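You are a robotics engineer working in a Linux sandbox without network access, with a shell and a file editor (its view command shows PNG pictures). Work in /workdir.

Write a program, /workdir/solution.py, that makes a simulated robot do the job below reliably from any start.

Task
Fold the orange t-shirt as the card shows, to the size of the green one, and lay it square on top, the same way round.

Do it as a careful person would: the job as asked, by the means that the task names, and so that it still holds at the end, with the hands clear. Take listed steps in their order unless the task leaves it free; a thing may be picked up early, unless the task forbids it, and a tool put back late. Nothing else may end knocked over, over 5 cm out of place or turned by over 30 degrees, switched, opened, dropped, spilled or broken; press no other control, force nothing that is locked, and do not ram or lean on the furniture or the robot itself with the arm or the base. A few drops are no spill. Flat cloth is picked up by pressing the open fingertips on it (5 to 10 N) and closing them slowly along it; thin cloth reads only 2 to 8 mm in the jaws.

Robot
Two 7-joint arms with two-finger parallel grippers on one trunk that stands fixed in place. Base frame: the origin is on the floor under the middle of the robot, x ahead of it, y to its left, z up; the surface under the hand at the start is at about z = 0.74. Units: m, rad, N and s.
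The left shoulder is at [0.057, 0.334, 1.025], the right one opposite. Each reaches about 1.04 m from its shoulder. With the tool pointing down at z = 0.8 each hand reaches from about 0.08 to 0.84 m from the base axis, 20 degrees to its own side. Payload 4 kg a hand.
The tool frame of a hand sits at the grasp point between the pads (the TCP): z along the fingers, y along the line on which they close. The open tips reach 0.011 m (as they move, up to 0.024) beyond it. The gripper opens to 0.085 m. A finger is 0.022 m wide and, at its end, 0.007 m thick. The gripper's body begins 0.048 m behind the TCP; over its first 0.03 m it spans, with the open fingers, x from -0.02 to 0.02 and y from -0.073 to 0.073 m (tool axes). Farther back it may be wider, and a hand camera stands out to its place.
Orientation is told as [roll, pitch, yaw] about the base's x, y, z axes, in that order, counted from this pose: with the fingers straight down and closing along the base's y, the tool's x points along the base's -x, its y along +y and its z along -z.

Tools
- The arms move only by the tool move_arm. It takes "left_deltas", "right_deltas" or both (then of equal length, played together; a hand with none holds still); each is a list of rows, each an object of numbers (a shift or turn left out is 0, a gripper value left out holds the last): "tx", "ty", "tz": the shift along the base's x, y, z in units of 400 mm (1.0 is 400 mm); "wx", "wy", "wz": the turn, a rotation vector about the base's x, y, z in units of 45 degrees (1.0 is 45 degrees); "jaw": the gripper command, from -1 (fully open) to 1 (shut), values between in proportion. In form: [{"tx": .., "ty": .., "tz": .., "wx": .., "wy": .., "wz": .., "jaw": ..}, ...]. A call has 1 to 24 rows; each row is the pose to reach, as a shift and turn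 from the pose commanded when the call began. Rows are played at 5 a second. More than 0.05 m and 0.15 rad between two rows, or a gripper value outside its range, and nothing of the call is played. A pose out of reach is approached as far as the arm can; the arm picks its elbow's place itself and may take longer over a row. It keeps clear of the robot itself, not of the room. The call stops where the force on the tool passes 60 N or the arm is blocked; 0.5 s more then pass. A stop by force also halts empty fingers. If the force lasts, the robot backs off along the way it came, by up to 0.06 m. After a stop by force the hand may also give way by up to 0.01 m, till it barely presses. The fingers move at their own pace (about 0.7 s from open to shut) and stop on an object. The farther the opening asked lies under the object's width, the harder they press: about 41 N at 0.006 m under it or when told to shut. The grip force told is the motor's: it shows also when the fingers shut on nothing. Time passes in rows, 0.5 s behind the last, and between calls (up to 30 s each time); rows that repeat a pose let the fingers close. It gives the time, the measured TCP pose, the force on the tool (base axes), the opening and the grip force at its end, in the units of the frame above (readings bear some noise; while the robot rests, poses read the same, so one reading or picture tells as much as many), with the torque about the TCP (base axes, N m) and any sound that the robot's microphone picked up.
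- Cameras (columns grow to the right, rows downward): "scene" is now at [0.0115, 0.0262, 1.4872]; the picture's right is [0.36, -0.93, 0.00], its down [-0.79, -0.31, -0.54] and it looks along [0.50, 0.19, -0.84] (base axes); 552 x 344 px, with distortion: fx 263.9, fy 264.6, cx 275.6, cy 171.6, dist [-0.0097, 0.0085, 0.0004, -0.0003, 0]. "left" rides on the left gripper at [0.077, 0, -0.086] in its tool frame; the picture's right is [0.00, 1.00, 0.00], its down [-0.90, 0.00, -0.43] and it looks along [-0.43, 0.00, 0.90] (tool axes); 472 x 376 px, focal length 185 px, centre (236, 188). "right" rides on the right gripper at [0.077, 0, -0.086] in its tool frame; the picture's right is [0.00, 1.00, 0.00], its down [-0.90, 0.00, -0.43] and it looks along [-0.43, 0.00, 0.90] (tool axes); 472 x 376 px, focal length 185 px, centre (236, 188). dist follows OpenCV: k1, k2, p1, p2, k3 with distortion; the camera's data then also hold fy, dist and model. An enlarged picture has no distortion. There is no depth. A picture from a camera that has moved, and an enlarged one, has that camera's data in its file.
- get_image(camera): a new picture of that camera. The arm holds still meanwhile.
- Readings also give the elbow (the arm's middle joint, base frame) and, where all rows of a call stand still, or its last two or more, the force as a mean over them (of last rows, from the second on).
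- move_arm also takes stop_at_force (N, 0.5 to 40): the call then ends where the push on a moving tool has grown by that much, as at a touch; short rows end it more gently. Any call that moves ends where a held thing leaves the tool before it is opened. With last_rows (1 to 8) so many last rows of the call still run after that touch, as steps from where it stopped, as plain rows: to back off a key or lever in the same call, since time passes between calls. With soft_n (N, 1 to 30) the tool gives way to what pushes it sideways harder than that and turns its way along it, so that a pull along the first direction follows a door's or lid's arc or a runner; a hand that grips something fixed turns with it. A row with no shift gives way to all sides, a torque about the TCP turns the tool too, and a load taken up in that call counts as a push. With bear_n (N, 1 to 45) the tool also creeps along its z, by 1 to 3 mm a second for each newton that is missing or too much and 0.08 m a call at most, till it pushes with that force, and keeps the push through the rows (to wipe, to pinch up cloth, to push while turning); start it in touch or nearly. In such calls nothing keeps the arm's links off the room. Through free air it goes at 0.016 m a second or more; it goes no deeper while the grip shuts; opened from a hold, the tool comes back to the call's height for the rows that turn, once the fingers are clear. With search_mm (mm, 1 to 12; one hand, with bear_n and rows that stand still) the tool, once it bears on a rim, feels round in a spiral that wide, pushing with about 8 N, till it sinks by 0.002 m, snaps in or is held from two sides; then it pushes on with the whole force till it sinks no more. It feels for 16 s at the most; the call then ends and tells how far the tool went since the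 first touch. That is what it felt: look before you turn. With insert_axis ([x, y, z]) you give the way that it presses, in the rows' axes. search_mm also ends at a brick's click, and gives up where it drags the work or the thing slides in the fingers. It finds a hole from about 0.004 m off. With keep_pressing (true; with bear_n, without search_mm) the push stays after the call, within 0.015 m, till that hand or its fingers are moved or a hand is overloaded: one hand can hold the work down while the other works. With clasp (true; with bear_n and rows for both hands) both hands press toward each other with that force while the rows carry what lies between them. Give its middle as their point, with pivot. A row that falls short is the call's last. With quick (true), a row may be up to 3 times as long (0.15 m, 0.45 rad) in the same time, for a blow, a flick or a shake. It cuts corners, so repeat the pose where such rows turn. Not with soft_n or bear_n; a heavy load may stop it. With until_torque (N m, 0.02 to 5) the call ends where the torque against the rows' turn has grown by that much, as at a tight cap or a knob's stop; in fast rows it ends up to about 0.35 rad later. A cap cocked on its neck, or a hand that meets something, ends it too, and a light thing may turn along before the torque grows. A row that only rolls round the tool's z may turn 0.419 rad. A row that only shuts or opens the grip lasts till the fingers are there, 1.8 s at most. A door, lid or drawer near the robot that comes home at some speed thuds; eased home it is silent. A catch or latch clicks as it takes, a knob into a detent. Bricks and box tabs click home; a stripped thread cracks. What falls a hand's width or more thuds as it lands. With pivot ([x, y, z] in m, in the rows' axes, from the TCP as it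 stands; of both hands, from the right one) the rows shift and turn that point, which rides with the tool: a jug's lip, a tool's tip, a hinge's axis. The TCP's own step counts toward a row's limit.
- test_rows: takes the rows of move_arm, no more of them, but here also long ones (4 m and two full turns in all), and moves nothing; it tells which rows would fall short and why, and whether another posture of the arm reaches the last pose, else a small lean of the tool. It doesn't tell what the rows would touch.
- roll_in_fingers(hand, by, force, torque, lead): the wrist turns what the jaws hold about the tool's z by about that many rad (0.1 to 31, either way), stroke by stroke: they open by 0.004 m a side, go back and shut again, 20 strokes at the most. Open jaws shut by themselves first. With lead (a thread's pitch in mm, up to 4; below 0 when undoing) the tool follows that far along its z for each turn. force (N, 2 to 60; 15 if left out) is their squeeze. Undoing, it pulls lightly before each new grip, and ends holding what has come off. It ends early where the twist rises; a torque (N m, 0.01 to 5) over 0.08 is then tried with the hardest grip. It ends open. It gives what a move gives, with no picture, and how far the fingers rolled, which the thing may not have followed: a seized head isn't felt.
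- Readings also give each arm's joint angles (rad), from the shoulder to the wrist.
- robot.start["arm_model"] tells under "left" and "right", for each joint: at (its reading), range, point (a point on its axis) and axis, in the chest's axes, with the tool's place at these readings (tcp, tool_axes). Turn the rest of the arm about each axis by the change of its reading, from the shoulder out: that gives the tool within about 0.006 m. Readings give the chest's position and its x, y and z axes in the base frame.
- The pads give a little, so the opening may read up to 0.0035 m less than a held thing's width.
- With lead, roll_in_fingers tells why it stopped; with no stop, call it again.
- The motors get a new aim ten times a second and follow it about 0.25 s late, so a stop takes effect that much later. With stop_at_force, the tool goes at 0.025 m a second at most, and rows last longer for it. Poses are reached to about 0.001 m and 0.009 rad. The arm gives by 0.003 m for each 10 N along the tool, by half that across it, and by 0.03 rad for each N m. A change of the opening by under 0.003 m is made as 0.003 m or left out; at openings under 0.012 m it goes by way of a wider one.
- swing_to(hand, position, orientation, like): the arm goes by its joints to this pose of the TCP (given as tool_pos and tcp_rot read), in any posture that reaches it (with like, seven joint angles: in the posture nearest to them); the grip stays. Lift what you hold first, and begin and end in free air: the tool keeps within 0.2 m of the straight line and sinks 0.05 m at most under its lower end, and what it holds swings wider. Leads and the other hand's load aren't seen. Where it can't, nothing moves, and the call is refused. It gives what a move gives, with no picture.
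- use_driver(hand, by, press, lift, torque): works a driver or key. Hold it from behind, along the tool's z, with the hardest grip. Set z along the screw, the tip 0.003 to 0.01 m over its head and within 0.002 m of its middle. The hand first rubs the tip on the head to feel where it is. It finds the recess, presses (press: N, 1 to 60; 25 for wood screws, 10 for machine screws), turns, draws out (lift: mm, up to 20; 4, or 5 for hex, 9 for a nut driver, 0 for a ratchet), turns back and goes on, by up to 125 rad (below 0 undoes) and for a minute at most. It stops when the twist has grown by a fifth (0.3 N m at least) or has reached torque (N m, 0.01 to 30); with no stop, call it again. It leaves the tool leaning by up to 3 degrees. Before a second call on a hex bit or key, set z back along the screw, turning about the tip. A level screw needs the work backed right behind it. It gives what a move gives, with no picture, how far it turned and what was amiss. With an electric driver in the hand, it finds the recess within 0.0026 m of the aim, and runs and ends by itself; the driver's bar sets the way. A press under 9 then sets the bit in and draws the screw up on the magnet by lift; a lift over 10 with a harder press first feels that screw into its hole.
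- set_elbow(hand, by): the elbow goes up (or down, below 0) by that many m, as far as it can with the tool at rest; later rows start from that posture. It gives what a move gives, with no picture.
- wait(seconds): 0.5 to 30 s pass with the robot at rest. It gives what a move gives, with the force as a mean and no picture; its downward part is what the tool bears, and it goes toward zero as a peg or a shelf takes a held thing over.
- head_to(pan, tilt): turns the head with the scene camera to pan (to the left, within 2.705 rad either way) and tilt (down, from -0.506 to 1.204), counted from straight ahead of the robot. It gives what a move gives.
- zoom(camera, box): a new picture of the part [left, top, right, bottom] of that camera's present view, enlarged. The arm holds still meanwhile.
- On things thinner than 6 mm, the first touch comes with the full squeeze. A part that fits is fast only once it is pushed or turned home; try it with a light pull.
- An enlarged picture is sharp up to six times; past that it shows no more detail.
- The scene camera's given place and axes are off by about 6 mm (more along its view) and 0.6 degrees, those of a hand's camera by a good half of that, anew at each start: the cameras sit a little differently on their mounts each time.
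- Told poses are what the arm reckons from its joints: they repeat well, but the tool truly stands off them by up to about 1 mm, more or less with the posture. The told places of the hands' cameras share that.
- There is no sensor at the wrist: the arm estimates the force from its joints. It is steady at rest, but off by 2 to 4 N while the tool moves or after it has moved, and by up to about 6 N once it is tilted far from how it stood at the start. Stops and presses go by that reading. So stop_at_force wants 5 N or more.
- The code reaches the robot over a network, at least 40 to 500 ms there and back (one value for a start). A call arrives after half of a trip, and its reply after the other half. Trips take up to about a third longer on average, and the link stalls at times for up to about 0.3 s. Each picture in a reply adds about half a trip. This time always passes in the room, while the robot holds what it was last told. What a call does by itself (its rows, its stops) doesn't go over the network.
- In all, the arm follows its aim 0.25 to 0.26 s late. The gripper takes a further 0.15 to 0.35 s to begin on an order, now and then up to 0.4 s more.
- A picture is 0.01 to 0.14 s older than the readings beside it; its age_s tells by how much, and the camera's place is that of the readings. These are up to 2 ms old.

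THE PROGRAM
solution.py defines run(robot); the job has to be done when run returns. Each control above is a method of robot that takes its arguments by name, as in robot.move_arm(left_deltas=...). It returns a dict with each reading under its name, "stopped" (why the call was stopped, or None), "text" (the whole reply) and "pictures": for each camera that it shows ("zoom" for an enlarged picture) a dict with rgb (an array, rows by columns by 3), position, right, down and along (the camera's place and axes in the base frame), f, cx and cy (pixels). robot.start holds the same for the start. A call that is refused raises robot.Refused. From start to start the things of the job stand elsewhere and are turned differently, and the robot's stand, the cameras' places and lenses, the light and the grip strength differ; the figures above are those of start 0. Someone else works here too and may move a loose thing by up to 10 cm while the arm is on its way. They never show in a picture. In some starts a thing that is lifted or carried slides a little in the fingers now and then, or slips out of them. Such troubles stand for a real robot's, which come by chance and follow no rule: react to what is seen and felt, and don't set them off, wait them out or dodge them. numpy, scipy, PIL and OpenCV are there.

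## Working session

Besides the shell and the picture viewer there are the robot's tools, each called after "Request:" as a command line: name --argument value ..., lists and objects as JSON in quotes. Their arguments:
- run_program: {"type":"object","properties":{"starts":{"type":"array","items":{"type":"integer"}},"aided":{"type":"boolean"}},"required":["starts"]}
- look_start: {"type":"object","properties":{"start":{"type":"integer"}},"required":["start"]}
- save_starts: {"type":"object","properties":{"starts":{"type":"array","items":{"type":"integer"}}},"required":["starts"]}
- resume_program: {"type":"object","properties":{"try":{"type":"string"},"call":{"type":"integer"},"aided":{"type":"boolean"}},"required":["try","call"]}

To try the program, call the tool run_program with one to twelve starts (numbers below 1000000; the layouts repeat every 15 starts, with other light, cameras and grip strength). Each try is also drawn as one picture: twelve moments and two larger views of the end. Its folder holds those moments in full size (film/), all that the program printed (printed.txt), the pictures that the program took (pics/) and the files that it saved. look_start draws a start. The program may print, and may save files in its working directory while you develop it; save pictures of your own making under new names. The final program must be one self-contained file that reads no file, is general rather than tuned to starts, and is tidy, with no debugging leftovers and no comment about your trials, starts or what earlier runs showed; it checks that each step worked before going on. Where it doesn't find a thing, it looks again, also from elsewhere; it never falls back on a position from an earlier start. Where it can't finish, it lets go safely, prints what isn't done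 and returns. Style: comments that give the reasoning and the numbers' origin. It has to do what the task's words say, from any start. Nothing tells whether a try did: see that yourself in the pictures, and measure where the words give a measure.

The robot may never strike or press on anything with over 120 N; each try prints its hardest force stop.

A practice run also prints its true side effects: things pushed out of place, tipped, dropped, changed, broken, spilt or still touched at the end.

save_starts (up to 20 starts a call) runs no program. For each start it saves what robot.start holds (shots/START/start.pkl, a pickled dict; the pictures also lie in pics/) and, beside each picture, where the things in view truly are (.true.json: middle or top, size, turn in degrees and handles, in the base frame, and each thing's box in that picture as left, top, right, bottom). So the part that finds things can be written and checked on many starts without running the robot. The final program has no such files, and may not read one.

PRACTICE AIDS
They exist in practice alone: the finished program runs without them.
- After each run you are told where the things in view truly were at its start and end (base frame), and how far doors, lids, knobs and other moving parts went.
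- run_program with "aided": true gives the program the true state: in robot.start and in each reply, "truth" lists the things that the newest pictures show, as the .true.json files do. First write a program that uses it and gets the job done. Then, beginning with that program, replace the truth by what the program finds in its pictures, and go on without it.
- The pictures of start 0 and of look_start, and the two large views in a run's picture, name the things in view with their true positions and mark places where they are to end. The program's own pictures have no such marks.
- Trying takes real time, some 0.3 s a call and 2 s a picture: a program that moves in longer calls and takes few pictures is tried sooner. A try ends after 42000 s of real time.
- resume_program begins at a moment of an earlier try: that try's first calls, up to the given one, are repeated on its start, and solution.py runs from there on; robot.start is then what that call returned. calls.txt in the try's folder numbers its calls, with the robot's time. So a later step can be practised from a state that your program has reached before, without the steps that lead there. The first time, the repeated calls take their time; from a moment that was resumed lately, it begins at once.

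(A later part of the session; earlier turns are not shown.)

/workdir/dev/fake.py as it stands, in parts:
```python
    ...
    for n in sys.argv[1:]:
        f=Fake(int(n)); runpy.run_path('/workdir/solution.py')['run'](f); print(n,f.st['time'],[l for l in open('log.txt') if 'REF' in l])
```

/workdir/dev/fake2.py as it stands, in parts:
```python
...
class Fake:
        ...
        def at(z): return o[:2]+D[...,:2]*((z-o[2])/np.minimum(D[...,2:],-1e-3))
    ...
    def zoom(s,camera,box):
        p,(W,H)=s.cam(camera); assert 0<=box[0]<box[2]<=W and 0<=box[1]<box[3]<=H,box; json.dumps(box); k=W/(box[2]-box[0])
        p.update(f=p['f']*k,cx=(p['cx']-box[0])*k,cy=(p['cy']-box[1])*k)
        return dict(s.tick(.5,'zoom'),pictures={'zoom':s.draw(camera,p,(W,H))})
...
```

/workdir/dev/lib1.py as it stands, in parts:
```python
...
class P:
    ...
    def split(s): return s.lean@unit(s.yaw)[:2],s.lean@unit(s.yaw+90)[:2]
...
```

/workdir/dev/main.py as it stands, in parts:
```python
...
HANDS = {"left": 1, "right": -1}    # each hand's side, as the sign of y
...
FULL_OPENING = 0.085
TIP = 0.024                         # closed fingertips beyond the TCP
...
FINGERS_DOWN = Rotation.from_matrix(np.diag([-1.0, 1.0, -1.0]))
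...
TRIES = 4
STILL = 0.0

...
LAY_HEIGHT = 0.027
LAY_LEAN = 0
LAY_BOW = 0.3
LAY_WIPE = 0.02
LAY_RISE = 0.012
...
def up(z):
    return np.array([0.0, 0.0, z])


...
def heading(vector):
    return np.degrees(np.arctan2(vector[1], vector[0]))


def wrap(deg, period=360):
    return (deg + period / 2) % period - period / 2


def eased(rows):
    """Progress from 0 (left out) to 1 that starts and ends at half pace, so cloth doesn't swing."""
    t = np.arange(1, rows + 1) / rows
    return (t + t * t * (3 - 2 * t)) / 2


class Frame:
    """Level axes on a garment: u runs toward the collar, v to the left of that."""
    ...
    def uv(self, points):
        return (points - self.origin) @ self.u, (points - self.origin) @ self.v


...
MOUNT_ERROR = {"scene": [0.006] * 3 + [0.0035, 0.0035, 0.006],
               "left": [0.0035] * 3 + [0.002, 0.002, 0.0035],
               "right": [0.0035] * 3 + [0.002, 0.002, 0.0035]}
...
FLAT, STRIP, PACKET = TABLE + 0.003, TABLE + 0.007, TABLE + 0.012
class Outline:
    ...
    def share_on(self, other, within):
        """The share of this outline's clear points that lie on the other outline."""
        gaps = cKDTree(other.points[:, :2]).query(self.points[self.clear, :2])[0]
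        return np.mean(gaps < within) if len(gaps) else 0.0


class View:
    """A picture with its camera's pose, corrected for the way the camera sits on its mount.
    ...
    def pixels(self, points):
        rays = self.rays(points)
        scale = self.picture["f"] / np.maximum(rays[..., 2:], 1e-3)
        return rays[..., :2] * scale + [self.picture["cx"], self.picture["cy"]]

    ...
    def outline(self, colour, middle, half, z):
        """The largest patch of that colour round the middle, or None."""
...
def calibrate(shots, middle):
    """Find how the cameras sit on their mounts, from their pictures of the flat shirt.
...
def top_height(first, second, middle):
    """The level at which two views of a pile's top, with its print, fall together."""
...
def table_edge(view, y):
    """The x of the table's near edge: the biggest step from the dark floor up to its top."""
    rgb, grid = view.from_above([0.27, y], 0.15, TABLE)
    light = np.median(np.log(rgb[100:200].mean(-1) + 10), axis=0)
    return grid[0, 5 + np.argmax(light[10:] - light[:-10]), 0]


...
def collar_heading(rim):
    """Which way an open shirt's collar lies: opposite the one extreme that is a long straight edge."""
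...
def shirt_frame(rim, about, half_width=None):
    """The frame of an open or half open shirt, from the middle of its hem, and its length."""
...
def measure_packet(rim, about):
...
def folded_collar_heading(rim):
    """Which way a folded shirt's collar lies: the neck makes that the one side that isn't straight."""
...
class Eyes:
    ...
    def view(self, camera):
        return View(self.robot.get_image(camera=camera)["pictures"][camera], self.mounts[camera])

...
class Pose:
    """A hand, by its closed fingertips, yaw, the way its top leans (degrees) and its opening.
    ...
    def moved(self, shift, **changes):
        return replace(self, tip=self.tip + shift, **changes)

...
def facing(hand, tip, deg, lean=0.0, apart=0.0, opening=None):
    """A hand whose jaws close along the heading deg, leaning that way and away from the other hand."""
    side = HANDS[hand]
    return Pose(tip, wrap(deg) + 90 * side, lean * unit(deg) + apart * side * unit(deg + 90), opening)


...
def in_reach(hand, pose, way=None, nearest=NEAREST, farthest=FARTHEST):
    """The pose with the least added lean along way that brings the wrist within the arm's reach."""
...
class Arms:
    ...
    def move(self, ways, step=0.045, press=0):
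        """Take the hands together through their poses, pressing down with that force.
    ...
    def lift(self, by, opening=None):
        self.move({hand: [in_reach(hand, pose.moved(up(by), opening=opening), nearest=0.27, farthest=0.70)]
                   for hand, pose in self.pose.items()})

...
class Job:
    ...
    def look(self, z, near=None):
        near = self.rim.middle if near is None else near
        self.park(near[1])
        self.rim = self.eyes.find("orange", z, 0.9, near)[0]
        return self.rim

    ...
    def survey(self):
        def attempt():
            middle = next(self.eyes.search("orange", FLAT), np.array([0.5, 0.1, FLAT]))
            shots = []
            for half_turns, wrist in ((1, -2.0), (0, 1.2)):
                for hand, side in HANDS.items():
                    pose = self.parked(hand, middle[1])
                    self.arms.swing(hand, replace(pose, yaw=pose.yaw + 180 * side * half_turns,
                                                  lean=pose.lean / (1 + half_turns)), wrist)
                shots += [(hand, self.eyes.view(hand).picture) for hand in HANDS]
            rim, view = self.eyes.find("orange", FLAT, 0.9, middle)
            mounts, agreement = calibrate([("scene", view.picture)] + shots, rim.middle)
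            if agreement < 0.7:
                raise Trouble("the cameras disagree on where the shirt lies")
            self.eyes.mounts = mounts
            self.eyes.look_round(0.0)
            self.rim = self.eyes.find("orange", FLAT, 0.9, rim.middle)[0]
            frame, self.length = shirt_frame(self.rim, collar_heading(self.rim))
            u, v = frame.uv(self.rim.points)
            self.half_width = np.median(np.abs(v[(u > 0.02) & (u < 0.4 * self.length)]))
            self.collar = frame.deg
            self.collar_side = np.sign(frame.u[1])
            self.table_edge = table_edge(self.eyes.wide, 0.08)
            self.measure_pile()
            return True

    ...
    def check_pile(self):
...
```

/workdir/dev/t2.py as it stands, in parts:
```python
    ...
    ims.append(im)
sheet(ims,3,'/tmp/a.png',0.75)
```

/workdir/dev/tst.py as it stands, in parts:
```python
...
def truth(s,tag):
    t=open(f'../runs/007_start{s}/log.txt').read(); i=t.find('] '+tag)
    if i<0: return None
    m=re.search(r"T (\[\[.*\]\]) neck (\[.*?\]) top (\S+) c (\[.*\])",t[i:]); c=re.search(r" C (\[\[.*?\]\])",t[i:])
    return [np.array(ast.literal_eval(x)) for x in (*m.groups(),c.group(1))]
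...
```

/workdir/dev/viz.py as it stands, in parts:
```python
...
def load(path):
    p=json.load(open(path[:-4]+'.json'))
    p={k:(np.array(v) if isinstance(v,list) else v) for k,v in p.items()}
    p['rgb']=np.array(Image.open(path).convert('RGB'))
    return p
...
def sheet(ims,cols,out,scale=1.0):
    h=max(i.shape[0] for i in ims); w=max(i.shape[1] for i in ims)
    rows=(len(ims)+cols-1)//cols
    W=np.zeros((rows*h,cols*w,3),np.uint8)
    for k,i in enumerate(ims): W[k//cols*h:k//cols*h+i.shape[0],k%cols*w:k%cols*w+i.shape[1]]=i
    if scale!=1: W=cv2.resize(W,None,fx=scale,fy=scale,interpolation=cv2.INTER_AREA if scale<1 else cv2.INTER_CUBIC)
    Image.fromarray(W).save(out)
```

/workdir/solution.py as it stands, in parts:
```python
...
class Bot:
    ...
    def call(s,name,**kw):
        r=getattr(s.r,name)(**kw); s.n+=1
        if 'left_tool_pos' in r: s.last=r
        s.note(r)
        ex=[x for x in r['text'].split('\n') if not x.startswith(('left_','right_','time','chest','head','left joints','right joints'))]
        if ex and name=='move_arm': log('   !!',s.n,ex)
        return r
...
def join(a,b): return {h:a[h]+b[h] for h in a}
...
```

```bash
cd /workdir; python dev/fake2.py /workdir/dev/main.py 1 2 3 4 5 6 7 8 9 10 11 12 13 14 2>&1 | cut -c1-170
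cat > dev/treal.py <<'E'
import sys,glob,json,pickle,re,ast,time
sys.path.insert(0,'/workdir/dev')
from main import *
from viz import load
def pics(d):
    out={}
    for f in sorted(glob.glob(d+'/pics/*.png')):
        n=f.split('/')[-1][:-4]
        if not n.startswith('000'): out.setdefault(n[4:],[]).append(f)
    return out
if __name__=='__main__':
  FIX={}
  for s in (0,1,2,3,4,5,6,7,8,12,13):
    d=f'/workdir/runs/008_start{s}'; P=pics(d); T=json.load(open(d+'/truth.json')); o=T['orange t-shirt']; oc=np.array(o['own_corners']); hem=oc[:2].mean(0); hd=heading(np.array(o['neck'])-hem)
    z0=np.zeros(6); wide=View(load(P['scene'][1]),z0); mid=wide.outline('orange',[.55,0],.7,FLAT).middle
    gm=View(load(P['scene'][2]),z0).outline('green',[.55,0],.7,.78).middle
    shots=[('scene',load(P['zoom'][1]))]+[(h,load(P[h][i])) for h in ('left','right') for i in (0,1)]
    M,ag=calibrate(shots,mid); FIX[s]=M
    rim=View(shots[0][1],M['scene']).outline('orange',mid,.36,FLAT); F,L=shirt_frame(rim,collar_heading(rim))
    g=T['folded green t-shirt']; G=Frame(g['centre'],g['yaw']+90); sc=View(load(P['zoom'][3]),M['scene']); ab=View(load(P['right'][2]),M['right']); top=top_height(sc,ab,gm)
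    rims=[v.outline('green',gm,.2,top-.006) for v in (ab,sc)]; pk=measure_packet(rims[0],folded_collar_heading(rims[0]))
    print(s,'ag %.2f'%ag,np.round((F.origin-hem)[:2]*1e3,1),'%.1f L %.3f'%(wrap(F.deg-hd),L),'edge %.3f'%table_edge(View(load(P['scene'][2]),M['scene']),.08),'top %.3f'%top,'sh %.2f'%rims[0].share_on(rims[1],.012),
      np.round(np.array(G.uv(pk.frame.origin))*1e3,1),'%.1f %.3f %.3f so %.3f'%(wrap(pk.frame.deg-G.deg),pk.length,pk.width,pk.stick_out),rim.whole,rims[1].whole, 'sc',round(wrap(folded_collar_heading(rims[1])-G.deg),1))
  pickle.dump(FIX,open('/workdir/dev/fix.pkl','wb'))
E
python dev/treal.py
```

```text
folded and on the pile: size within 1 mm and edges within 0 mm of the pile's, 1 mm sticks out
1 calls 91 t 144 pinches 4 cpu 5
folded and on the pile: size within 1 mm and edges within 2 mm of the pile's, 1 mm sticks out
2 calls 91 t 145 pinches 4 cpu 5
folded and on the pile: size within 1 mm and edges within 0 mm of the pile's, 1 mm sticks out
3 calls 91 t 143 pinches 4 cpu 5
folded and on the pile: size within 1 mm and edges within 1 mm of the pile's, 1 mm sticks out
4 calls 91 t 143 pinches 4 cpu 5
folded and on the pile: size within 1 mm and edges within 1 mm of the pile's, 1 mm sticks out
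5 calls 91 t 145 pinches 4 cpu 5
folded and on the pile: size within 1 mm and edges within 1 mm of the pile's, 1 mm sticks out
6 calls 91 t 143 pinches 4 cpu 5
folded and on the pile: size within 1 mm and edges within 0 mm of the pile's, 1 mm sticks out
7 calls 91 t 143 pinches 4 cpu 5
folded and on the pile: size within 1 mm and edges within 1 mm of the pile's, 1 mm sticks out
8 calls 91 t 144 pinches 4 cpu 5
folded and on the pile: size within 0 mm and edges within 1 mm of the pile's, 1 mm sticks out
9 calls 91 t 143 pinches 4 cpu 5
folded and on the pile: size within 3 mm and edges within 2 mm of the pile's, 0 mm sticks out
10 calls 91 t 143 pinches 4 cpu 5
folded and on the pile: size within 0 mm and edges within 0 mm of the pile's, 1 mm sticks out
11 calls 91 t 143 pinches 4 cpu 5
folded and on the pile: size within 1 mm and edges within 1 mm of the pile's, 1 mm sticks out
12 calls 91 t 144 pinches 4 cpu 5
folded and on the pile: size within 2 mm and edges within 1 mm of the pile's, 1 mm sticks out
13 calls 92 t 145 pinches 4 cpu 5
folded and on the pile: size within 1 mm and edges within 1 mm of the pile's, 1 mm sticks out
14 calls 91 t 143 pinches 4 cpu 5
0 ag 0.99 [0.6 0.9] 0.2 L 0.448 edge 0.216 top 0.786 sh 1.00 [-110.1    0.3] 0.5 0.220 0.179 so 0.003 True True sc 1.3
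1 ag 0.94 [ 0.8 -0.7] -0.2 L 0.447 edge 0.219 top 0.782 sh 1.00 [-111.3    1.1] 0.9 0.221 0.180 so 0.004 True True sc 2.5
2 ag 0.96 [0.5 0.2] -0.3 L 0.449 edge 0.270 top 0.782 sh 1.00 [-112.6    0.5] 0.8 0.223 0.182 so 0.004 True True sc 2.3
3 ag 0.98 [-2.2  0.6] -0.0 L 0.447 edge 0.217 top 0.781 sh 1.00 [-109.8    1.5] 1.2 0.220 0.180 so 0.003 False True sc 1.2
4 ag 0.99 [ 0.6 -1.3] 0.1 L 0.450 edge 0.217 top 0.787 sh 1.00 [-110.2   -0.9] 0.8 0.222 0.180 so 0.004 True True sc 2.6
5 ag 0.97 [ 0.4 -0.5] 0.2 L 0.447 edge 0.217 top 0.786 sh 1.00 [-111.1   -0.2] 0.7 0.220 0.179 so 0.003 True True sc 2.2
6 ag 0.98 [-0.4 -0.7] -0.1 L 0.449 edge 0.216 top 0.786 sh 1.00 [-111.1   -0.4] 0.8 0.221 0.180 so 0.004 False True sc 2.8
7 ag 0.91 [0.6 0.6] 0.4 L 0.449 edge 0.217 top 0.787 sh 1.00 [-110.1   -0.4] 1.1 0.221 0.179 so 0.004 True True sc 2.6
8 ag 0.99 [ 0.7 -0.3] 0.2 L 0.449 edge 0.217 top 0.786 sh 1.00 [-111.1   -0.8] 0.6 0.221 0.180 so 0.003 True True sc 1.0
12 ag 0.99 [ 0.4 -0.6] 0.2 L 0.450 edge 0.213 top 0.787 sh 1.00 [-110.9   -1.7] 1.4 0.220 0.180 so 0.004 True True sc 2.3
13 ag 0.98 [-1.7  0.6] 0.0 L 0.447 edge 0.217 top 0.785 sh 1.00 [-111.5   -0.2] 1.0 0.220 0.179 so 0.003 True True sc 2.5
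```

```bash
cd /workdir; sed -i 's/self.eyes.find("orange", z, 0.9, near)/self.eyes.find("orange", z, 1.0, near)/; s/self.eyes.find("orange", FLAT, 0.9,/self.eyes.find("orange", FLAT, 1.0,/; s/^STILL = 0.0/STILL = 0.6/' dev/main.py
for ev in "{6:'shirt'}" "{15:'shirt'}" "{21:'shirt'}" "{33:'shirt'}" "{54:'shirt'}" "{65:'shirt'}" "{78:'shirt'}" "{26:'slip'}" "{46:'slip'}" "{70:'slip'}" "{83:'slip'}" "{84:'slip'}" "{16:'pile'}" "{60:'pile'}" "{84:'pile'}"; do echo "== $ev"; EV=$ev python dev/fake2.py /workdir/dev/main.py 0 2>&1 | cut -c1-170 | tail -8; done
```

```text
== {6:'shirt'}
trying again: the cameras disagree on where the shirt lies
folded and on the pile: size within 0 mm and edges within 1 mm of the pile's, 1 mm sticks out
0 calls 103 t 166 pinches 4 cpu 5
== {15:'shirt'}
folded and on the pile: size within 0 mm and edges within 1 mm of the pile's, 1 mm sticks out
0 calls 91 t 144 pinches 4 cpu 5
== {21:'shirt'}
trying again: the shirt isn't where it was seen
folded and on the pile: size within 0 mm and edges within 1 mm of the pile's, 1 mm sticks out
0 calls 98 t 152 pinches 4 cpu 5
== {33:'shirt'}
trying again: the shirt isn't where it was seen
folded and on the pile: size within 0 mm and edges within 1 mm of the pile's, 1 mm sticks out
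0 calls 98 t 152 pinches 4 cpu 5
== {54:'shirt'}
trying again: the shirt isn't where it was seen
folded and on the pile: size within 0 mm and edges within 1 mm of the pile's, 1 mm sticks out
0 calls 99 t 153 pinches 4 cpu 5
== {65:'shirt'}
trying again: the shirt isn't where it was seen
folded and on the pile: size within 0 mm and edges within 1 mm of the pile's, 1 mm sticks out
0 calls 110 t 169 pinches 4 cpu 6
== {78:'shirt'}
trying again: the shirt isn't where it was seen
folded and on the pile: size within 0 mm and edges within 1 mm of the pile's, 1 mm sticks out
0 calls 99 t 153 pinches 4 cpu 5
== {26:'slip'}
folded and on the pile: size within 0 mm and edges within 1 mm of the pile's, 1 mm sticks out
0 calls 91 t 143 pinches 4 cpu 5
== {46:'slip'}
folded and on the pile: size within 0 mm and edges within 1 mm of the pile's, 1 mm sticks out
0 calls 91 t 143 pinches 4 cpu 5
== {70:'slip'}
trying again: the hem slipped out (left hand)
folded and on the pile: size within 0 mm and edges within 1 mm of the pile's, 1 mm sticks out
0 calls 104 t 168 pinches 5 cpu 5
== {83:'slip'}
trying again: the fold slipped out (left hand)
folded and on the pile: size within 0 mm and edges within 1 mm of the pile's, 1 mm sticks out
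0 calls 104 t 165 pinches 5 cpu 5
== {84:'slip'}
trying again: the fold slipped out (left hand)
trying again: the shirt isn't where it was seen
trying again: the shirt isn't where it was seen
trying again: the shirt isn't where it was seen
trying again: the shirt isn't where it was seen
not done: turning the shirt over onto the pile, laying it square and neat (the shirt isn't where it was seen)
0 calls 122 t 177 pinches 4 cpu 6
== {16:'pile'}
folded and on the pile: size within 2 mm and edges within 2 mm of the pile's, 1 mm sticks out
0 calls 91 t 144 pinches 4 cpu 5
== {60:'pile'}
folded and on the pile: size within 1 mm and edges within 1 mm of the pile's, 1 mm sticks out
0 calls 92 t 145 pinches 4 cpu 5
== {84:'pile'}
folded and on the pile: size within 1 mm and edges within 1 mm of the pile's, 1 mm sticks out
0 calls 94 t 146 pinches 4 cpu 5
```

```bash
cd /workdir; cat > dev/harness.py <<'E'


# ======================= development harness =======================
import time as _time, json as _json, traceback as _tb
LOG = open('log.txt', 'w')
def log(*a): print(*a, file=LOG, flush=True)
def mm(x): return np.round(np.array(x) * 1e3).astype(int).tolist()

class Spy:
    def __init__(s, robot):
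        s.r = robot; s.start = robot.start; s.Refused = robot.Refused; s.n = 0; s.truth = {}; s.t0 = _time.time(); s.last = robot.start
        s.note(robot.start)
    def note(s, r):
        for t in r.get('truth', []): s.truth[t['name']] = t
    def __getattr__(s, name):
        def call(**kw):
            r = getattr(s.r, name)(**kw); s.n += 1; s.note(r)
            if name in ('move_arm', 'swing_to'):
                s.last = r; out = []
                for h in HANDS:
                    R = Rotation.from_euler('xyz', r[h + '_tcp_rot']) * FINGERS_DOWN
                    out += [h[0], mm(r[h + '_tool_pos'] + R.apply([0, 0, TIP])), 'w%.1f' % (r[h + '_grip_width'] * 1e3), 'F%.0f' % r[h + '_ft_force'][2], 'e%.2f' % r[h + '_elbow'][2], 'q7 %.1f' % r[h + '_joint angles'][6]]
                ex = [x for x in r['text'].split('\n') if not x.startswith(('left_', 'right_', 'time', 'chest', 'head', 'left joints', 'right joints'))]
                log('[%d] %.1f %.0fs' % (s.n, r['time'], _time.time() - s.t0), name[:2], kw.get('bear_n', ''), *out, *(['!!', ex] if ex and name == 'move_arm' else []))
            else: log('[%d]' % s.n, name, kw.get('camera', ''))
            return r
        return call
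    def tell(s, tag):
        T = s.truth.get('orange t-shirt')
        if T: log('   TRUTH', tag, _json.dumps(dict(o=T, g=s.truth.get('folded green t-shirt'))))

def _wrap(owner, name, after):
    f = owner[name] if isinstance(owner, dict) else getattr(owner, name)
    def g(*a, **k):
        r = f(*a, **k); after(r, *a); return r
    if isinstance(owner, dict): owner[name] = g
    else: setattr(owner, name, g)

def side_views(job):
    P = job.pile; c = P.frame.at(P.length / 2, 0)
    job.arms.move({'left': [in_reach('left', facing('left', np.array([0.45, 0.5, 1.05]), 0))]})
    pose = Pose(c + P.frame.v * 0.17 + up(0.83), P.frame.deg - 90, P.frame.v * 45, FULL_OPENING)
    job.arms.move({'right': [pose.moved(up(0.1)), pose]}); job.eyes.view('right')
    job.arms.move({'right': [pose.moved(up(0.1))]})

def after(job, spy, v):
    spy.tell('end'); c = job.pile.frame.at(job.pile.length / 2, 0, 0.8)
    job.eyes.zoom(c, 0.42); side_views(job)
    if v.get('post'):
        globals()[v['post']](job, v)
        try: job.check_pile()
        except Trouble as e: log('CHECK', e)
        spy.tell('post'); side_views(job)

def pat(job, v):
    P = job.pile
    for u in v.get('pat_u', (0.012,)):
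        pair = {h: replace(p, opening=v.get('pat_w', 0.0)) for h, p in job.pair(P.frame.at(u, 0, job.pile_top + 0.03), P.frame.deg, 0).items()}
        pair = {h: p.moved(P.frame.v * HANDS[h] * v.get('pat_v', 0)) for h, p in pair.items()}
        job.arms.move({h: [p.moved(up(0.05)), p] for h, p in pair.items()})
        job.arms.move({h: [p] * 8 for h, p in pair.items()}, press=v.get('pat_n', 8))
        job.arms.lift(0.04)

def drag(job, v):
    P = job.pile
    pair = {h: replace(p, opening=0.0) for h, p in job.pair(P.frame.at(0.11, 0, job.pile_top + 0.02), P.frame.deg, 0).items()}
    job.arms.move({h: [p.moved(up(0.06)), p] for h, p in pair.items()})
    d = P.frame.u * v['du'] + P.frame.v * v['dv']
    job.arms.move({h: [p] * 5 + [p.moved(d * t) for t in eased(5)] for h, p in pair.items()}, press=v.get('drag_n', 3))
    job.arms.lift(0.04)

_run = run
def run(robot):
    G = globals()
    v = VARS.get(str((robot.start['pictures']['scene']['f'], robot.start['left_tool_pos'][0])), {}); log(v)
    G.update(VARS.get('all', {})); G.update({k: x for k, x in v.items() if k.isupper()})
    spy = Spy(robot); jobs = []
    _wrap(Job, '__init__', lambda r, job, *a: jobs.append(job))
    _wrap(Job, 'look', lambda r, *a: spy.tell('look'))
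    _wrap(G, 'shirt_frame', lambda r, *a: log('   frame', mm(r[0].origin[:2]), '%.1f' % r[0].deg, mm(r[1])))
    _wrap(G, 'measure_packet', lambda r, *a: log('   packet', mm(r.frame.origin[:2]), '%.1f' % r.frame.deg, mm([r.length, r.width, r.stick_out])))
    _wrap(G, 'calibrate', lambda r, *a: log('   agreement', r[1]))
    _wrap(Outline, 'share_on', lambda r, me, o, w: log('   share %.2f of %d within' % (r, me.clear.sum()), w))
    _wrap(Job, 'survey', lambda r, j: log('   survey', mm([j.length, j.half_width, j.table_edge, j.pile_top])))
    for name in ('slide', 'carry_side', 'carry_hem', 'hang', 'lay_on_pile'):
        _wrap(Job, name, lambda r, *a, name=name: log('   DONE', name))
    try:
        _run(spy)
        import pickle; pickle.dump(dict(mounts=jobs[0].eyes.mounts), open('mounts.pkl', 'wb'))
        if not VARS.get('all', {}).get('NO_AFTER'): after(jobs[0], spy, v)
    except Exception:
        log(_tb.format_exc()); print(_tb.format_exc()[-300:])
E
cat > dev/mk.py <<'E'
import pickle,sys
def make(files,vars_,all_={}):
    V={}
    for s,v in vars_.items():
        st=pickle.load(open(f'/workdir/shots/{s}/start.pkl','rb'))
        V[str((st['pictures']['scene']['f'],st['left_tool_pos'][0]))]=v
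    assert len(V)==len(vars_)
    V['all']=all_
    open('/workdir/solution.py','w').write(''.join(open('/workdir/dev/'+f).read() for f in files)+'\nVARS='+repr(V)+'\n')
    print(list(vars_))
E
cd dev; python - <<'E'
from mk import make
make(['main.py','harness.py'],{
0:dict(post='pat'),
1:dict(post='pat',pat_w=0.04,pat_u=(0.02,0.2)),
2:dict(post='pat',pat_n=15),
3:dict(post='drag',du=0.012,dv=0),
4:dict(post='drag',du=0,dv=0.012),
5:dict(post='drag',du=-0.012,dv=0,drag_n=5),
6:dict(LAY_HEIGHT=0.02),
7:dict(LAY_LEAN=20),
9:dict(LAY_LEAN=-20),
10:dict(LAY_WIPE=0.035,LAY_RISE=0.004),
11:dict(LAY_WIPE=0.0,LAY_RISE=0.02),
14:dict(LAY_BOW=0.0),
},dict(STILL=0.0))
E
cd ..; python dev/fake2.py /workdir/solution.py 0 3 10| cut -c1-200; tail -20 /tmp/log.txt | cut -c1-200
```

```text
[0, 1, 2, 3, 4, 5, 6, 7, 9, 10, 11, 14]
folded and on the pile: size within 0 mm and edges within 1 mm of the pile's, 1 mm sticks out
folded and on the pile: size within 0 mm and edges within 1 mm of the pile's, 1 mm sticks out
0 calls 107 t 172 pinches 4 cpu 5
folded and on the pile: size within 1 mm and edges within 1 mm of the pile's, 1 mm sticks out
folded and on the pile: size within 0 mm and edges within 12 mm of the pile's, 1 mm sticks out
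3 calls 107 t 172 pinches 4 cpu 5
folded and on the pile: size within 2 mm and edges within 2 mm of the pile's, 0 mm sticks out
10 calls 96 t 151 pinches 4 cpu 6
[81] 117.6 5s mo  l [470, 144, 749] w40.0 F0 e1.38 q7 2.5 r [469, 8, 749] w40.0 F0 e1.43 q7 2.4 !! ['']
[82] 120.3 5s mo 7 l [454, 144, 749] w3.0 F0 e1.38 q7 2.5 r [454, 9, 749] w3.0 F0 e1.43 q7 2.4 !! ['']
[83] 124.6 5s mo  l [334, 145, 1052] w3.0 F0 e1.38 q7 2.5 r [334, 8, 1052] w3.0 F0 e1.43 q7 2.4 !! ['']
   DONE hang
[84] 129.5 5s mo  l [601, -233, 1039] w3.0 F0 e1.38 q7 2.5 r [601, -368, 1039] w3.0 F0 e1.43 q7 2.4 !! ['']
[85] zoom scene
   share 1.00 of 766 within 0.004
[86] 135.1 5s mo  l [375, -233, 813] w3.0 F0 e1.38 q7 2.5 r [375, -368, 813] w3.0 F0 e1.43 q7 2.4 !! ['']
[87] 137.6 5s mo  l [335, -233, 858] w30.0 F0 e1.38 q7 2.5 r [335, -368, 858] w30.0 F0 e1.43 q7 2.4 !! ['']
   DONE lay_on_pile
[88] 138.7 5s mo  l [335, -233, 948] w30.0 F0 e1.38 q7 2.5 r [335, -368, 948] w30.0 F0 e1.43 q7 2.4 !! ['']
[89] 141.8 5s mo  l [490, 260, 1030] w30.0 F0 e1.38 q7 2.5 r [335, -368, 948] w30.0 F0 e1.43 q7 2.4 !! ['']
[90] 143.1 5s mo  l [490, 260, 1030] w30.0 F0 e1.38 q7 2.5 r [451, -420, 980] w85.0 F0 e1.43 q7 2.4 !! ['']
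[91] get_image right
   packet [341, -301] 0.1 [221, 181, 0]
[92] zoom scene
[93] 146.0 6s mo  l [450, 500, 1050] w30.0 F0 e1.38 q7 2.5 r [451, -420, 980] w85.0 F0 e1.43 q7 2.4 !! ['']
[94] 149.3 6s mo  l [450, 500, 1050] w30.0 F0 e1.38 q7 2.5 r [451, -130, 830] w85.0 F0 e1.43 q7 2.4 !! ['']
[95] get_image right
[96] 151.1 6s mo  l [450, 500, 1050] w30.0 F0 e1.38 q7 2.5 r [451, -130, 930] w85.0 F0 e1.43 q7 2.4 !! ['']
```

Request:
run_program --starts '[0,1,2,3,4,5,6,7,9,10,11,14]' --aided true

```text
start 0: the program ran to its end; ended at 239 s after 107 calls; force stops 0; side effects: none; picture: runs/009_start0/film.png
truly, at the start (base frame, m): orange t-shirt middle [0.53, 0.116, 0.742], its own corners (two of the hem, then the upper outer ends) [[0.715, -0.101, 0.742], [0.383, -0.129, 0.742], [0.268, 0.209, 0.743], [0.771, 0.252, 0.743]], the middle of its top edge [0.512, 0.318, 0.742], 100% lying open; folded green t-shirt middle [0.492, -0.331, 0.78], turned -72.0 degrees; folded blue t-shirt middle [0.49, -0.325, 0.759], turned -75.0 degrees; pile board middle [0.489, -0.329, 0.744], turned -74.0 degrees; folding card middle [0.787, -0.369, 0.873], turned -86.0 degrees
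truly, at the end (base frame, m): orange t-shirt middle [0.483, -0.336, 0.803], its own corners (two of the hem, then the upper outer ends) [[0.552, -0.264, 0.794], [0.575, -0.364, 0.794], [0.524, -0.286, 0.809], [0.534, -0.363, 0.803]], the middle of its top edge [0.596, -0.299, 0.792], 29% lying open; folded green t-shirt middle [0.492, -0.331, 0.78], turned -72.0 degrees; folded blue t-shirt middle [0.49, -0.325, 0.759], turned -75.0 degrees; pile board middle [0.489, -0.329, 0.744], turned -74.0 degrees; folding card middle [0.787, -0.369, 0.873], turned -86.0 degrees
folded and on the pile: size within 11 mm and edges within 10 mm of the pile's, 9 mm sticks out

start 1: the program ran to its end; ended at 244 s after 110 calls; force stops 0; side effects: none; picture: runs/009_start1/film.png
truly, at the start (base frame, m): orange t-shirt middle [0.53, 0.153, 0.742], its own corners (two of the hem, then the upper outer ends) [[0.381, 0.397, 0.742], [0.713, 0.372, 0.742], [0.772, 0.02, 0.743], [0.269, 0.058, 0.743]], the middle of its top edge [0.514, -0.048, 0.742], 100% lying open; folded green t-shirt middle [0.415, -0.273, 0.78], turned -106.0 degrees; folded blue t-shirt middle [0.413, -0.269, 0.759], turned -109.0 degrees; pile board middle [0.413, -0.269, 0.744], turned -107.0 degrees
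truly, at the end (base frame, m): orange t-shirt middle [0.399, -0.265, 0.804], its own corners (two of the hem, then the upper outer ends) [[0.509, -0.243, 0.798], [0.479, -0.335, 0.795], [0.439, -0.246, 0.798], [0.411, -0.294, 0.819]], the middle of its top edge [0.511, -0.295, 0.792], 28% lying open; folded green t-shirt middle [0.415, -0.273, 0.78], turned -106.0 degrees; folded blue t-shirt middle [0.413, -0.269, 0.759], turned -109.0 degrees; pile board middle [0.413, -0.269, 0.744], turned -107.0 degrees; folding card middle [0.743, -0.307, 0.873], turned -91.0 degrees
folded and on the pile: size within 14 mm and edges within 11 mm of the pile's, 5 mm sticks out
folded and on the pile: size within 15 mm and edges within 10 mm of the pile's, 5 mm sticks out

start 2: the program ran to its end; ended at 179 s after 101 calls; force stops 0; side effects: none; picture: runs/009_start2/film.png
truly, at the start (base frame, m): orange t-shirt middle [0.58, 0.203, 0.742], its own corners (two of the hem, then the upper outer ends) [[0.408, 0.431, 0.742], [0.74, 0.44, 0.742], [0.836, 0.096, 0.743], [0.331, 0.082, 0.743]], the middle of its top edge [0.586, 0.001, 0.742], 100% lying open; folded green t-shirt middle [0.486, -0.223, 0.78], turned -106.0 degrees; folded blue t-shirt middle [0.484, -0.22, 0.759], turned -109.0 degrees; pile board middle [0.484, -0.22, 0.744], turned -107.0 degrees
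truly, at the end (base frame, m): orange t-shirt middle [0.471, -0.212, 0.804], its own corners (two of the hem, then the upper outer ends) [[0.581, -0.179, 0.804], [0.553, -0.282, 0.795], [0.511, -0.18, 0.801], [0.497, -0.256, 0.811]], the middle of its top edge [0.587, -0.23, 0.792], 28% lying open; folded green t-shirt middle [0.486, -0.223, 0.78], turned -106.0 degrees; folded blue t-shirt middle [0.484, -0.22, 0.759], turned -109.0 degrees; pile board middle [0.484, -0.22, 0.744], turned -107.0 degrees; folding card middle [0.86, -0.255, 0.873], turned -94.0 degrees
not done: laying it square and neat (size within 14 mm and edges within 23 mm of the pile's, 11 mm sticks out)
 job.arms.move({'right': [pose.moved(up(0.1)), pose]}); job.eyes.view('right')
    ~~~~~~~~~~~~~^^^^^^^^^^^^^^^^^^^^^^^^^^^^^^^^^^^^^^^^
  File "solution.py", line 523, in move
    raise Trouble(f"a move ended early: {stopped or 'out of reach'}")
<run_path>.Trouble: a move ended early: out of reach

start 3: the program ran to its end; ended at 211 s after 107 calls; force stops 0; side effects: none; picture: runs/009_start3/film.png
truly, at the start (base frame, m): orange t-shirt middle [0.529, 0.103, 0.742], its own corners (two of the hem, then the upper outer ends) [[0.388, 0.351, 0.742], [0.719, 0.317, 0.742], [0.769, -0.037, 0.743], [0.267, 0.015, 0.743]], the middle of its top edge [0.509, -0.098, 0.742], 100% lying open; folded green t-shirt middle [0.474, -0.307, 0.78], turned -63.0 degrees; folded blue t-shirt middle [0.47, -0.308, 0.759], turned -66.0 degrees; pile board middle [0.47, -0.306, 0.744], turned -64.0 degrees
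truly, at the end (base frame, m): orange t-shirt middle [0.467, -0.308, 0.805], its own corners (two of the hem, then the upper outer ends) [[0.541, -0.218, 0.795], [0.558, -0.294, 0.804], [0.486, -0.291, 0.802], [0.509, -0.327, 0.815]], the middle of its top edge [0.567, -0.253, 0.792], 28% lying open; folded green t-shirt middle [0.475, -0.307, 0.78], turned -63.0 degrees; folded blue t-shirt middle [0.471, -0.308, 0.759], turned -66.0 degrees; pile board middle [0.471, -0.305, 0.744], turned -64.0 degrees
folded and on the pile: size within 15 mm and edges within 16 mm of the pile's, 3 mm sticks out
folded and on the pile: size within 16 mm and edges within 12 mm of the pile's, 3 mm sticks out

start 4: the program ran to its end; ended at 214 s after 110 calls; force stops 0; side effects: none; picture: runs/009_start4/film.png
truly, at the start (base frame, m): orange t-shirt middle [0.53, 0.166, 0.742], its own corners (two of the hem, then the upper outer ends) [[0.712, -0.054, 0.742], [0.379, -0.077, 0.742], [0.27, 0.263, 0.743], [0.774, 0.298, 0.743]], the middle of its top edge [0.516, 0.368, 0.742], 100% lying open; folded green t-shirt middle [0.415, -0.25, 0.78], turned -112.0 degrees; folded blue t-shirt middle [0.414, -0.242, 0.759], turned -115.0 degrees; pile board middle [0.414, -0.246, 0.744], turned -113.0 degrees
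truly, at the end (base frame, m): orange t-shirt middle [0.402, -0.237, 0.804], its own corners (two of the hem, then the upper outer ends) [[0.51, -0.22, 0.793], [0.457, -0.325, 0.798], [0.454, -0.211, 0.806], [0.42, -0.291, 0.807]], the middle of its top edge [0.509, -0.283, 0.792], 28% lying open; folded green t-shirt middle [0.415, -0.25, 0.78], turned -112.0 degrees; folded blue t-shirt middle [0.413, -0.242, 0.759], turned -115.0 degrees; pile board middle [0.414, -0.246, 0.744], turned -113.0 degrees; folding card middle [0.778, -0.317, 0.873], turned -82.0 degrees
not done: laying it square and neat (size within 17 mm and edges within 12 mm of the pile's, 4 mm sticks out)

start 5: the program ran to its end; ended at 240 s after 107 calls; force stops 0; side effects: none; picture: runs/009_start5/film.png
truly, at the start (base frame, m): orange t-shirt middle [0.53, 0.116, 0.742], its own corners (two of the hem, then the upper outer ends) [[0.697, -0.115, 0.742], [0.364, -0.116, 0.742], [0.277, 0.23, 0.743], [0.782, 0.232, 0.743]], the middle of its top edge [0.529, 0.319, 0.742], 100% lying open; folded green t-shirt middle [0.417, -0.373, 0.78], turned -101.0 degrees; folded blue t-shirt middle [0.415, -0.373, 0.759], turned -104.0 degrees; pile board middle [0.414, -0.369, 0.744], turned -102.0 degrees
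truly, at the end (base frame, m): orange t-shirt middle [0.389, -0.368, 0.803], its own corners (two of the hem, then the upper outer ends) [[0.496, -0.354, 0.796], [0.45, -0.446, 0.8], [0.425, -0.331, 0.804], [0.413, -0.416, 0.811]], the middle of its top edge [0.499, -0.395, 0.792], 27% lying open; folded green t-shirt middle [0.41, -0.372, 0.78], turned -101.0 degrees; folded blue t-shirt middle [0.409, -0.372, 0.759], turned -104.0 degrees; pile board middle [0.408, -0.368, 0.744], turned -102.0 degrees; folding card middle [0.831, -0.363, 0.873], turned -92.0 degrees
folded and on the pile: size within 11 mm and edges within 10 mm of the pile's, 4 mm sticks out

start 6: the program ran to its end; ended at 169 s after 96 calls; force stops 0; side effects: none; picture: runs/009_start6/film.png
truly, at the start (base frame, m): orange t-shirt middle [0.529, 0.216, 0.742], its own corners (two of the hem, then the upper outer ends) [[0.717, 0.001, 0.742], [0.386, -0.03, 0.742], [0.267, 0.306, 0.743], [0.77, 0.354, 0.743]], the middle of its top edge [0.51, 0.418, 0.742], 100% lying open; folded green t-shirt middle [0.382, -0.214, 0.78], turned -93.0 degrees; folded blue t-shirt middle [0.38, -0.214, 0.759], turned -95.0 degrees; pile board middle [0.379, -0.211, 0.744], turned -94.0 degrees
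truly, at the end (base frame, m): orange t-shirt middle [0.367, -0.217, 0.805], its own corners (two of the hem, then the upper outer ends) [[0.476, -0.167, 0.805], [0.442, -0.279, 0.8], [0.39, -0.2, 0.801], [0.392, -0.236, 0.801]], the middle of its top edge [0.481, -0.231, 0.792], 27% lying open; folded green t-shirt middle [0.382, -0.214, 0.78], turned -93.0 degrees; folded blue t-shirt middle [0.38, -0.214, 0.759], turned -95.0 degrees; pile board middle [0.379, -0.211, 0.744], turned -94.0 degrees
folded and on the pile: size within 12 mm and edges within 12 mm of the pile's, 4 mm sticks out

start 7: the program ran to its end; ended at 191 s after 99 calls; force stops 0; side effects: none; picture: runs/009_start7/film.png
truly, at the start (base frame, m): orange t-shirt middle [0.53, 0.116, 0.742], its own corners (two of the hem, then the upper outer ends) [[0.697, -0.116, 0.742], [0.364, -0.116, 0.742], [0.278, 0.231, 0.743], [0.782, 0.231, 0.743]], the middle of its top edge [0.53, 0.319, 0.742], 100% lying open; folded green t-shirt middle [0.478, -0.302, 0.78], turned -96.0 degrees; folded blue t-shirt middle [0.477, -0.304, 0.759], turned -99.0 degrees; pile board middle [0.476, -0.298, 0.744], turned -97.0 degrees; folding card middle [0.779, -0.354, 0.873], turned -91.0 degrees
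truly, at the end (base frame, m): orange t-shirt middle [0.458, -0.3, 0.804], its own corners (two of the hem, then the upper outer ends) [[0.563, -0.266, 0.799], [0.531, -0.365, 0.795], [0.501, -0.263, 0.807], [0.49, -0.342, 0.804]], the middle of its top edge [0.573, -0.313, 0.792], 28% lying open; folded green t-shirt middle [0.478, -0.302, 0.78], turned -96.0 degrees; folded blue t-shirt middle [0.477, -0.304, 0.759], turned -99.0 degrees; pile board middle [0.476, -0.298, 0.744], turned -97.0 degrees; folding card middle [0.779, -0.354, 0.873], turned -91.0 degrees
not done: laying it square and neat (size within 18 mm and edges within 12 mm of the pile's, 5 mm sticks out)

start 9: the program ran to its end; ended at 180 s after 96 calls; force stops 0; side effects: none; picture: runs/009_start9/film.png
truly, at the start (base frame, m): orange t-shirt middle [0.529, 0.116, 0.742], its own corners (two of the hem, then the upper outer ends) [[0.717, -0.099, 0.742], [0.386, -0.13, 0.742], [0.267, 0.207, 0.743], [0.77, 0.254, 0.743]], the middle of its top edge [0.51, 0.318, 0.742], 100% lying open; folded green t-shirt middle [0.463, -0.295, 0.78], turned -93.0 degrees; folded blue t-shirt middle [0.461, -0.296, 0.759], turned -96.0 degrees; pile board middle [0.46, -0.292, 0.744], turned -95.0 degrees
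truly, at the end (base frame, m): orange t-shirt middle [0.451, -0.295, 0.804], its own corners (two of the hem, then the upper outer ends) [[0.55, -0.258, 0.802], [0.543, -0.355, 0.803], [0.495, -0.264, 0.809], [0.482, -0.319, 0.795]], the middle of its top edge [0.568, -0.3, 0.792], 27% lying open; folded green t-shirt middle [0.463, -0.295, 0.78], turned -93.0 degrees; folded blue t-shirt middle [0.461, -0.296, 0.759], turned -96.0 degrees; pile board middle [0.46, -0.292, 0.744], turned -95.0 degrees; folding card middle [0.796, -0.352, 0.873], turned -92.0 degrees
folded and on the pile: size within 14 mm and edges within 11 mm of the pile's, 4 mm sticks out

start 10: the program ran to its end; ended at 224 s after 100 calls; force stops 0; side effects: none; picture: runs/009_start10/film.png
truly, at the start (base frame, m): orange t-shirt middle [0.529, 0.103, 0.742], its own corners (two of the hem, then the upper outer ends) [[0.385, 0.35, 0.742], [0.716, 0.319, 0.742], [0.77, -0.034, 0.743], [0.268, 0.012, 0.743]], the middle of its top edge [0.511, -0.098, 0.742], 100% lying open
truly, at the end (base frame, m): orange t-shirt middle [0.459, -0.356, 0.803], its own corners (two of the hem, then the upper outer ends) [[0.569, -0.357, 0.806], [0.526, -0.443, 0.808], [0.51, -0.327, 0.801], [0.474, -0.402, 0.804]], the middle of its top edge [0.561, -0.403, 0.8], 27% lying open; folded green t-shirt middle [0.471, -0.37, 0.78], turned -118.0 degrees; folded blue t-shirt middle [0.469, -0.362, 0.759], turned -121.0 degrees; pile board middle [0.47, -0.366, 0.744], turned -119.0 degrees; folding card middle [0.827, -0.374, 0.873], turned -84.0 degrees
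not done: laying it square and neat (size within 13 mm and edges within 18 mm of the pile's, 12 mm sticks out)

start 11: the program ran to its end; ended at 188 s after 96 calls; force stops 0; side effects: none; picture: runs/009_start11/film.png
truly, at the start (base frame, m): orange t-shirt middle [0.53, 0.166, 0.742], its own corners (two of the hem, then the upper outer ends) [[0.694, -0.068, 0.742], [0.361, -0.064, 0.742], [0.279, 0.284, 0.743], [0.784, 0.278, 0.743]], the middle of its top edge [0.532, 0.369, 0.742], 100% lying open; folded green t-shirt middle [0.44, -0.262, 0.78], turned -96.0 degrees; folded blue t-shirt middle [0.439, -0.264, 0.759], turned -99.0 degrees; pile board middle [0.438, -0.258, 0.744], turned -98.0 degrees
truly, at the end (base frame, m): orange t-shirt middle [0.42, -0.258, 0.804], its own corners (two of the hem, then the upper outer ends) [[0.521, -0.223, 0.796], [0.494, -0.322, 0.796], [0.471, -0.222, 0.807], [0.443, -0.295, 0.799]], the middle of its top edge [0.539, -0.274, 0.792], 28% lying open; folded green t-shirt middle [0.44, -0.262, 0.78], turned -96.0 degrees; folded blue t-shirt middle [0.439, -0.264, 0.759], turned -99.0 degrees; pile board middle [0.438, -0.258, 0.744], turned -98.0 degrees; folding card middle [0.754, -0.308, 0.873], turned -90.0 degrees
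folded and on the pile: size within 14 mm and edges within 15 mm of the pile's, 4 mm sticks out

start 14: the program ran to its end; ended at 181 s after 99 calls; force stops 0; side effects: none; picture: runs/009_start14/film.png
truly, at the start (base frame, m): orange t-shirt middle [0.53, 0.103, 0.742], its own corners (two of the hem, then the upper outer ends) [[0.383, 0.348, 0.742], [0.715, 0.321, 0.742], [0.772, -0.032, 0.743], [0.269, 0.01, 0.743]], the middle of its top edge [0.513, -0.098, 0.742], 100% lying open; folded green t-shirt middle [0.41, -0.3, 0.78], turned -72.0 degrees; folded blue t-shirt middle [0.408, -0.294, 0.759], turned -74.0 degrees; pile board middle [0.407, -0.298, 0.744], turned -73.0 degrees
truly, at the end (base frame, m): orange t-shirt middle [0.393, -0.292, 0.805], its own corners (two of the hem, then the upper outer ends) [[0.461, -0.187, 0.794], [0.486, -0.315, 0.806], [0.428, -0.267, 0.802], [0.443, -0.298, 0.815]], the middle of its top edge [0.492, -0.232, 0.792], 28% lying open; folded green t-shirt middle [0.41, -0.3, 0.78], turned -72.0 degrees; folded blue t-shirt middle [0.408, -0.294, 0.759], turned -74.0 degrees; pile board middle [0.407, -0.298, 0.744], turned -73.0 degrees
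not done: laying it square and neat (size within 9 mm and edges within 34 mm of the pile's, 14 mm sticks out)
```

```bash
cd /workdir/dev; cat > rep.py <<'E'
import sys,re,json,glob,pickle,os
sys.path.insert(0,'/workdir/dev')
from main import *
from viz import load,sheet
def mm(x): return np.round(np.array(x)*1e3).astype(int).tolist()
class Run:
    def __init__(s,pre,n):
        s.d=f'/workdir/runs/{pre}_start{n}'; s.n=n; s.t=open(s.d+'/log.txt').read(); s.var=s.t.split('\n')[0]
        s.M=pickle.load(open(s.d+'/mounts.pkl','rb'))['mounts'] if os.path.exists(s.d+'/mounts.pkl') else {c:np.zeros(6) for c in MOUNT_ERROR}
    def truth(s,tag):
        return [(json.loads(m[1]),m.start()) for m in re.finditer(r'TRUTH %s (\{.*\})'%tag,s.t)]
    def view(s,cam,before=None,after=None):
        pat=r'\[(\d+)\] zoom' if cam=='zoom' else r'\[(\d+)\] get_image '+cam
        k=re.findall(pat,s.t[:before])[-1] if after is None else re.findall(pat,s.t[after:])[0]
        return View(load(f'{s.d}/pics/{int(k):03d}_{cam}.png'),s.M['scene' if cam=='zoom' else cam])
def rect(view,F,z,u=(-0.15,0.15),v=(-0.125,0.125),step=0.0008):
    U,V=np.meshgrid(np.arange(u[1],u[0],-step),np.arange(v[1],v[0],-step),indexing='ij')
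    P=F.origin+U[...,None]*F.u+V[...,None]*F.v+up(z)
    im=cv2.remap(view.picture['rgb'],(view.pixels(P)-0.5).astype(np.float32),None,cv2.INTER_CUBIC)
    return im,lambda a,b:(int((v[1]-b)/step),int((u[1]-a)/step))
def label(im,t): cv2.putText(im,t,(2,12),0,0.45,(255,255,0),1); return im
if __name__=='__main__':
    pre=sys.argv[1]; tag=sys.argv[3] if len(sys.argv)>3 else 'end'; ims=[]; sides=[]
    for n in sys.argv[2].split(','):
        R=Run(pre,n)
        for T,pos in R.truth(tag):
            o,g=T['o'],T['g']; F=Frame(g['centre'],g['yaw']+90); f=lambda P:mm(np.array(F.uv(np.array(P))).T)
            v=R.view('right',pos); rim=v.outline('orange',F.origin,0.22,0.80); pk=measure_packet(rim,F.deg); u,w=F.uv(rim.points)
            print(n,'top',o['top_z'],'neck',f(o['neck']),'hem',f(o['own_corners'][:2]),'| u',mm([u.min(),u.max()]),'v',mm([w.min(),w.max()]),'LW',mm([pk.length,pk.width]),'ang %.1f'%wrap(pk.frame.deg-F.deg),R.var)
            im,px=rect(v,F,0.80); cv2.rectangle(im,px(.1145,.0945),px(-.1145,-.0945),(0,255,255),1); ims.append(label(im,n))
            try: sides.append(label(R.view('right',after=pos).picture['rgb'][120:300].copy(),n))
            except IndexError: pass
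    sheet(ims,int(os.environ.get('C',6)),'/tmp/a.png'); sides and sheet(sides,3,'/tmp/b.png')
E
python rep.py 009 0,1,2,3,4,5 post; python rep.py 009 0,1,2,3,4,5,6,7,9,10,11,14; grep -h "!!" ../runs/009_*/log.txt | cut -c1-330 | head -20
```

```text
[97] 175.9 4241s mo  l [451, 499, 1051] w30.4 F-1 e1.42 q7 1.7 r [526, -83, 943] w85.2 F-1 e1.21 q7 0.9 !! ['right hand out of reach, approached as far as the arm can: row 10 (row 10: joint 6 at its end (1 is at the shoulder); short by 0.032 m and 0.105 rad)']
[98] 176.7 4243s mo  l [451, 499, 1051] w30.4 F-1 e1.42 q7 1.7 r [525, -80, 937] w85.2 F-0 e1.20 q7 0.9 !! ['right hand out of reach, approached as far as the arm can: row 1 (row 1: joint 6 at its end (1 is at the shoulder); short by 0.021 m and 0.035 rad)']
[99] 177.5 4246s mo  l [451, 499, 1051] w30.4 F-1 e1.42 q7 1.7 r [525, -79, 934] w85.2 F-0 e1.20 q7 0.9 !! ['right hand out of reach, approached as far as the arm can: row 1 (row 1: joint 6 at its end (1 is at the shoulder); short by 0.02 m and 0.035 rad)']
[100] 178.2 4248s mo  l [451, 499, 1051] w30.4 F-1 e1.42 q7 1.7 r [525, -77, 928] w85.2 F-0 e1.19 q7 0.9 !! ['right hand out of reach, approached as far as the arm can: row 1 (row 1: joint 6 at its end (1 is at the shoulder); short by 0.018 m and 0.035 rad)']
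[101] 179.2 4251s mo  l [451, 499, 1051] w30.4 F-1 e1.42 q7 1.7 r [527, -74, 925] w85.2 F-0 e1.19 q7 0.9 !! ['right hand out of reach, approached as far as the arm can: row 1 (row 1: joint 6 at its end (1 is at the shoulder); short by 0.035 m and 0.087 rad)']Traceback (most recent call last):
  File "/workdir/dev/rep.py", line 28, in <module>
    v=R.view('right',pos); rim=v.outline('orange',F.origin,0.22,0.80); pk=measure_packet(rim,F.deg); u,w=F.uv(rim.points)
  File "/workdir/dev/rep.py", line 15, in view
    return View(load(f'{s.d}/pics/{int(k):03d}_{cam}.png'),s.M['scene' if cam=='zoom' else cam])
                ~~~~^^^^^^^^^^^^^^^^^^^^^^^^^^^^^^^^^^^^^^
  File "/workdir/dev/viz.py", line 4, in load
    p=json.load(open(path[:-4]+'.json'))
                ~~~~^^^^^^^^^^^^^^^^^^^
FileNotFoundError: [Errno 2] No such file or directory: '/workdir/runs/009_start0/pics/103_right.json'
Traceback (most recent call last):
  File "/workdir/dev/rep.py", line 28, in <module>
    v=R.view('right',pos); rim=v.outline('orange',F.origin,0.22,0.80); pk=measure_packet(rim,F.deg); u,w=F.uv(rim.points)
  File "/workdir/dev/rep.py", line 15, in view
    return View(load(f'{s.d}/pics/{int(k):03d}_{cam}.png'),s.M['scene' if cam=='zoom' else cam])
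                ~~~~^^^^^^^^^^^^^^^^^^^^^^^^^^^^^^^^^^^^^^
  File "/workdir/dev/viz.py", line 4, in load
    p=json.load(open(path[:-4]+'.json'))
                ~~~~^^^^^^^^^^^^^^^^^^^
FileNotFoundError: [Errno 2] No such file or directory: '/workdir/runs/009_start0/pics/091_right.json'
```

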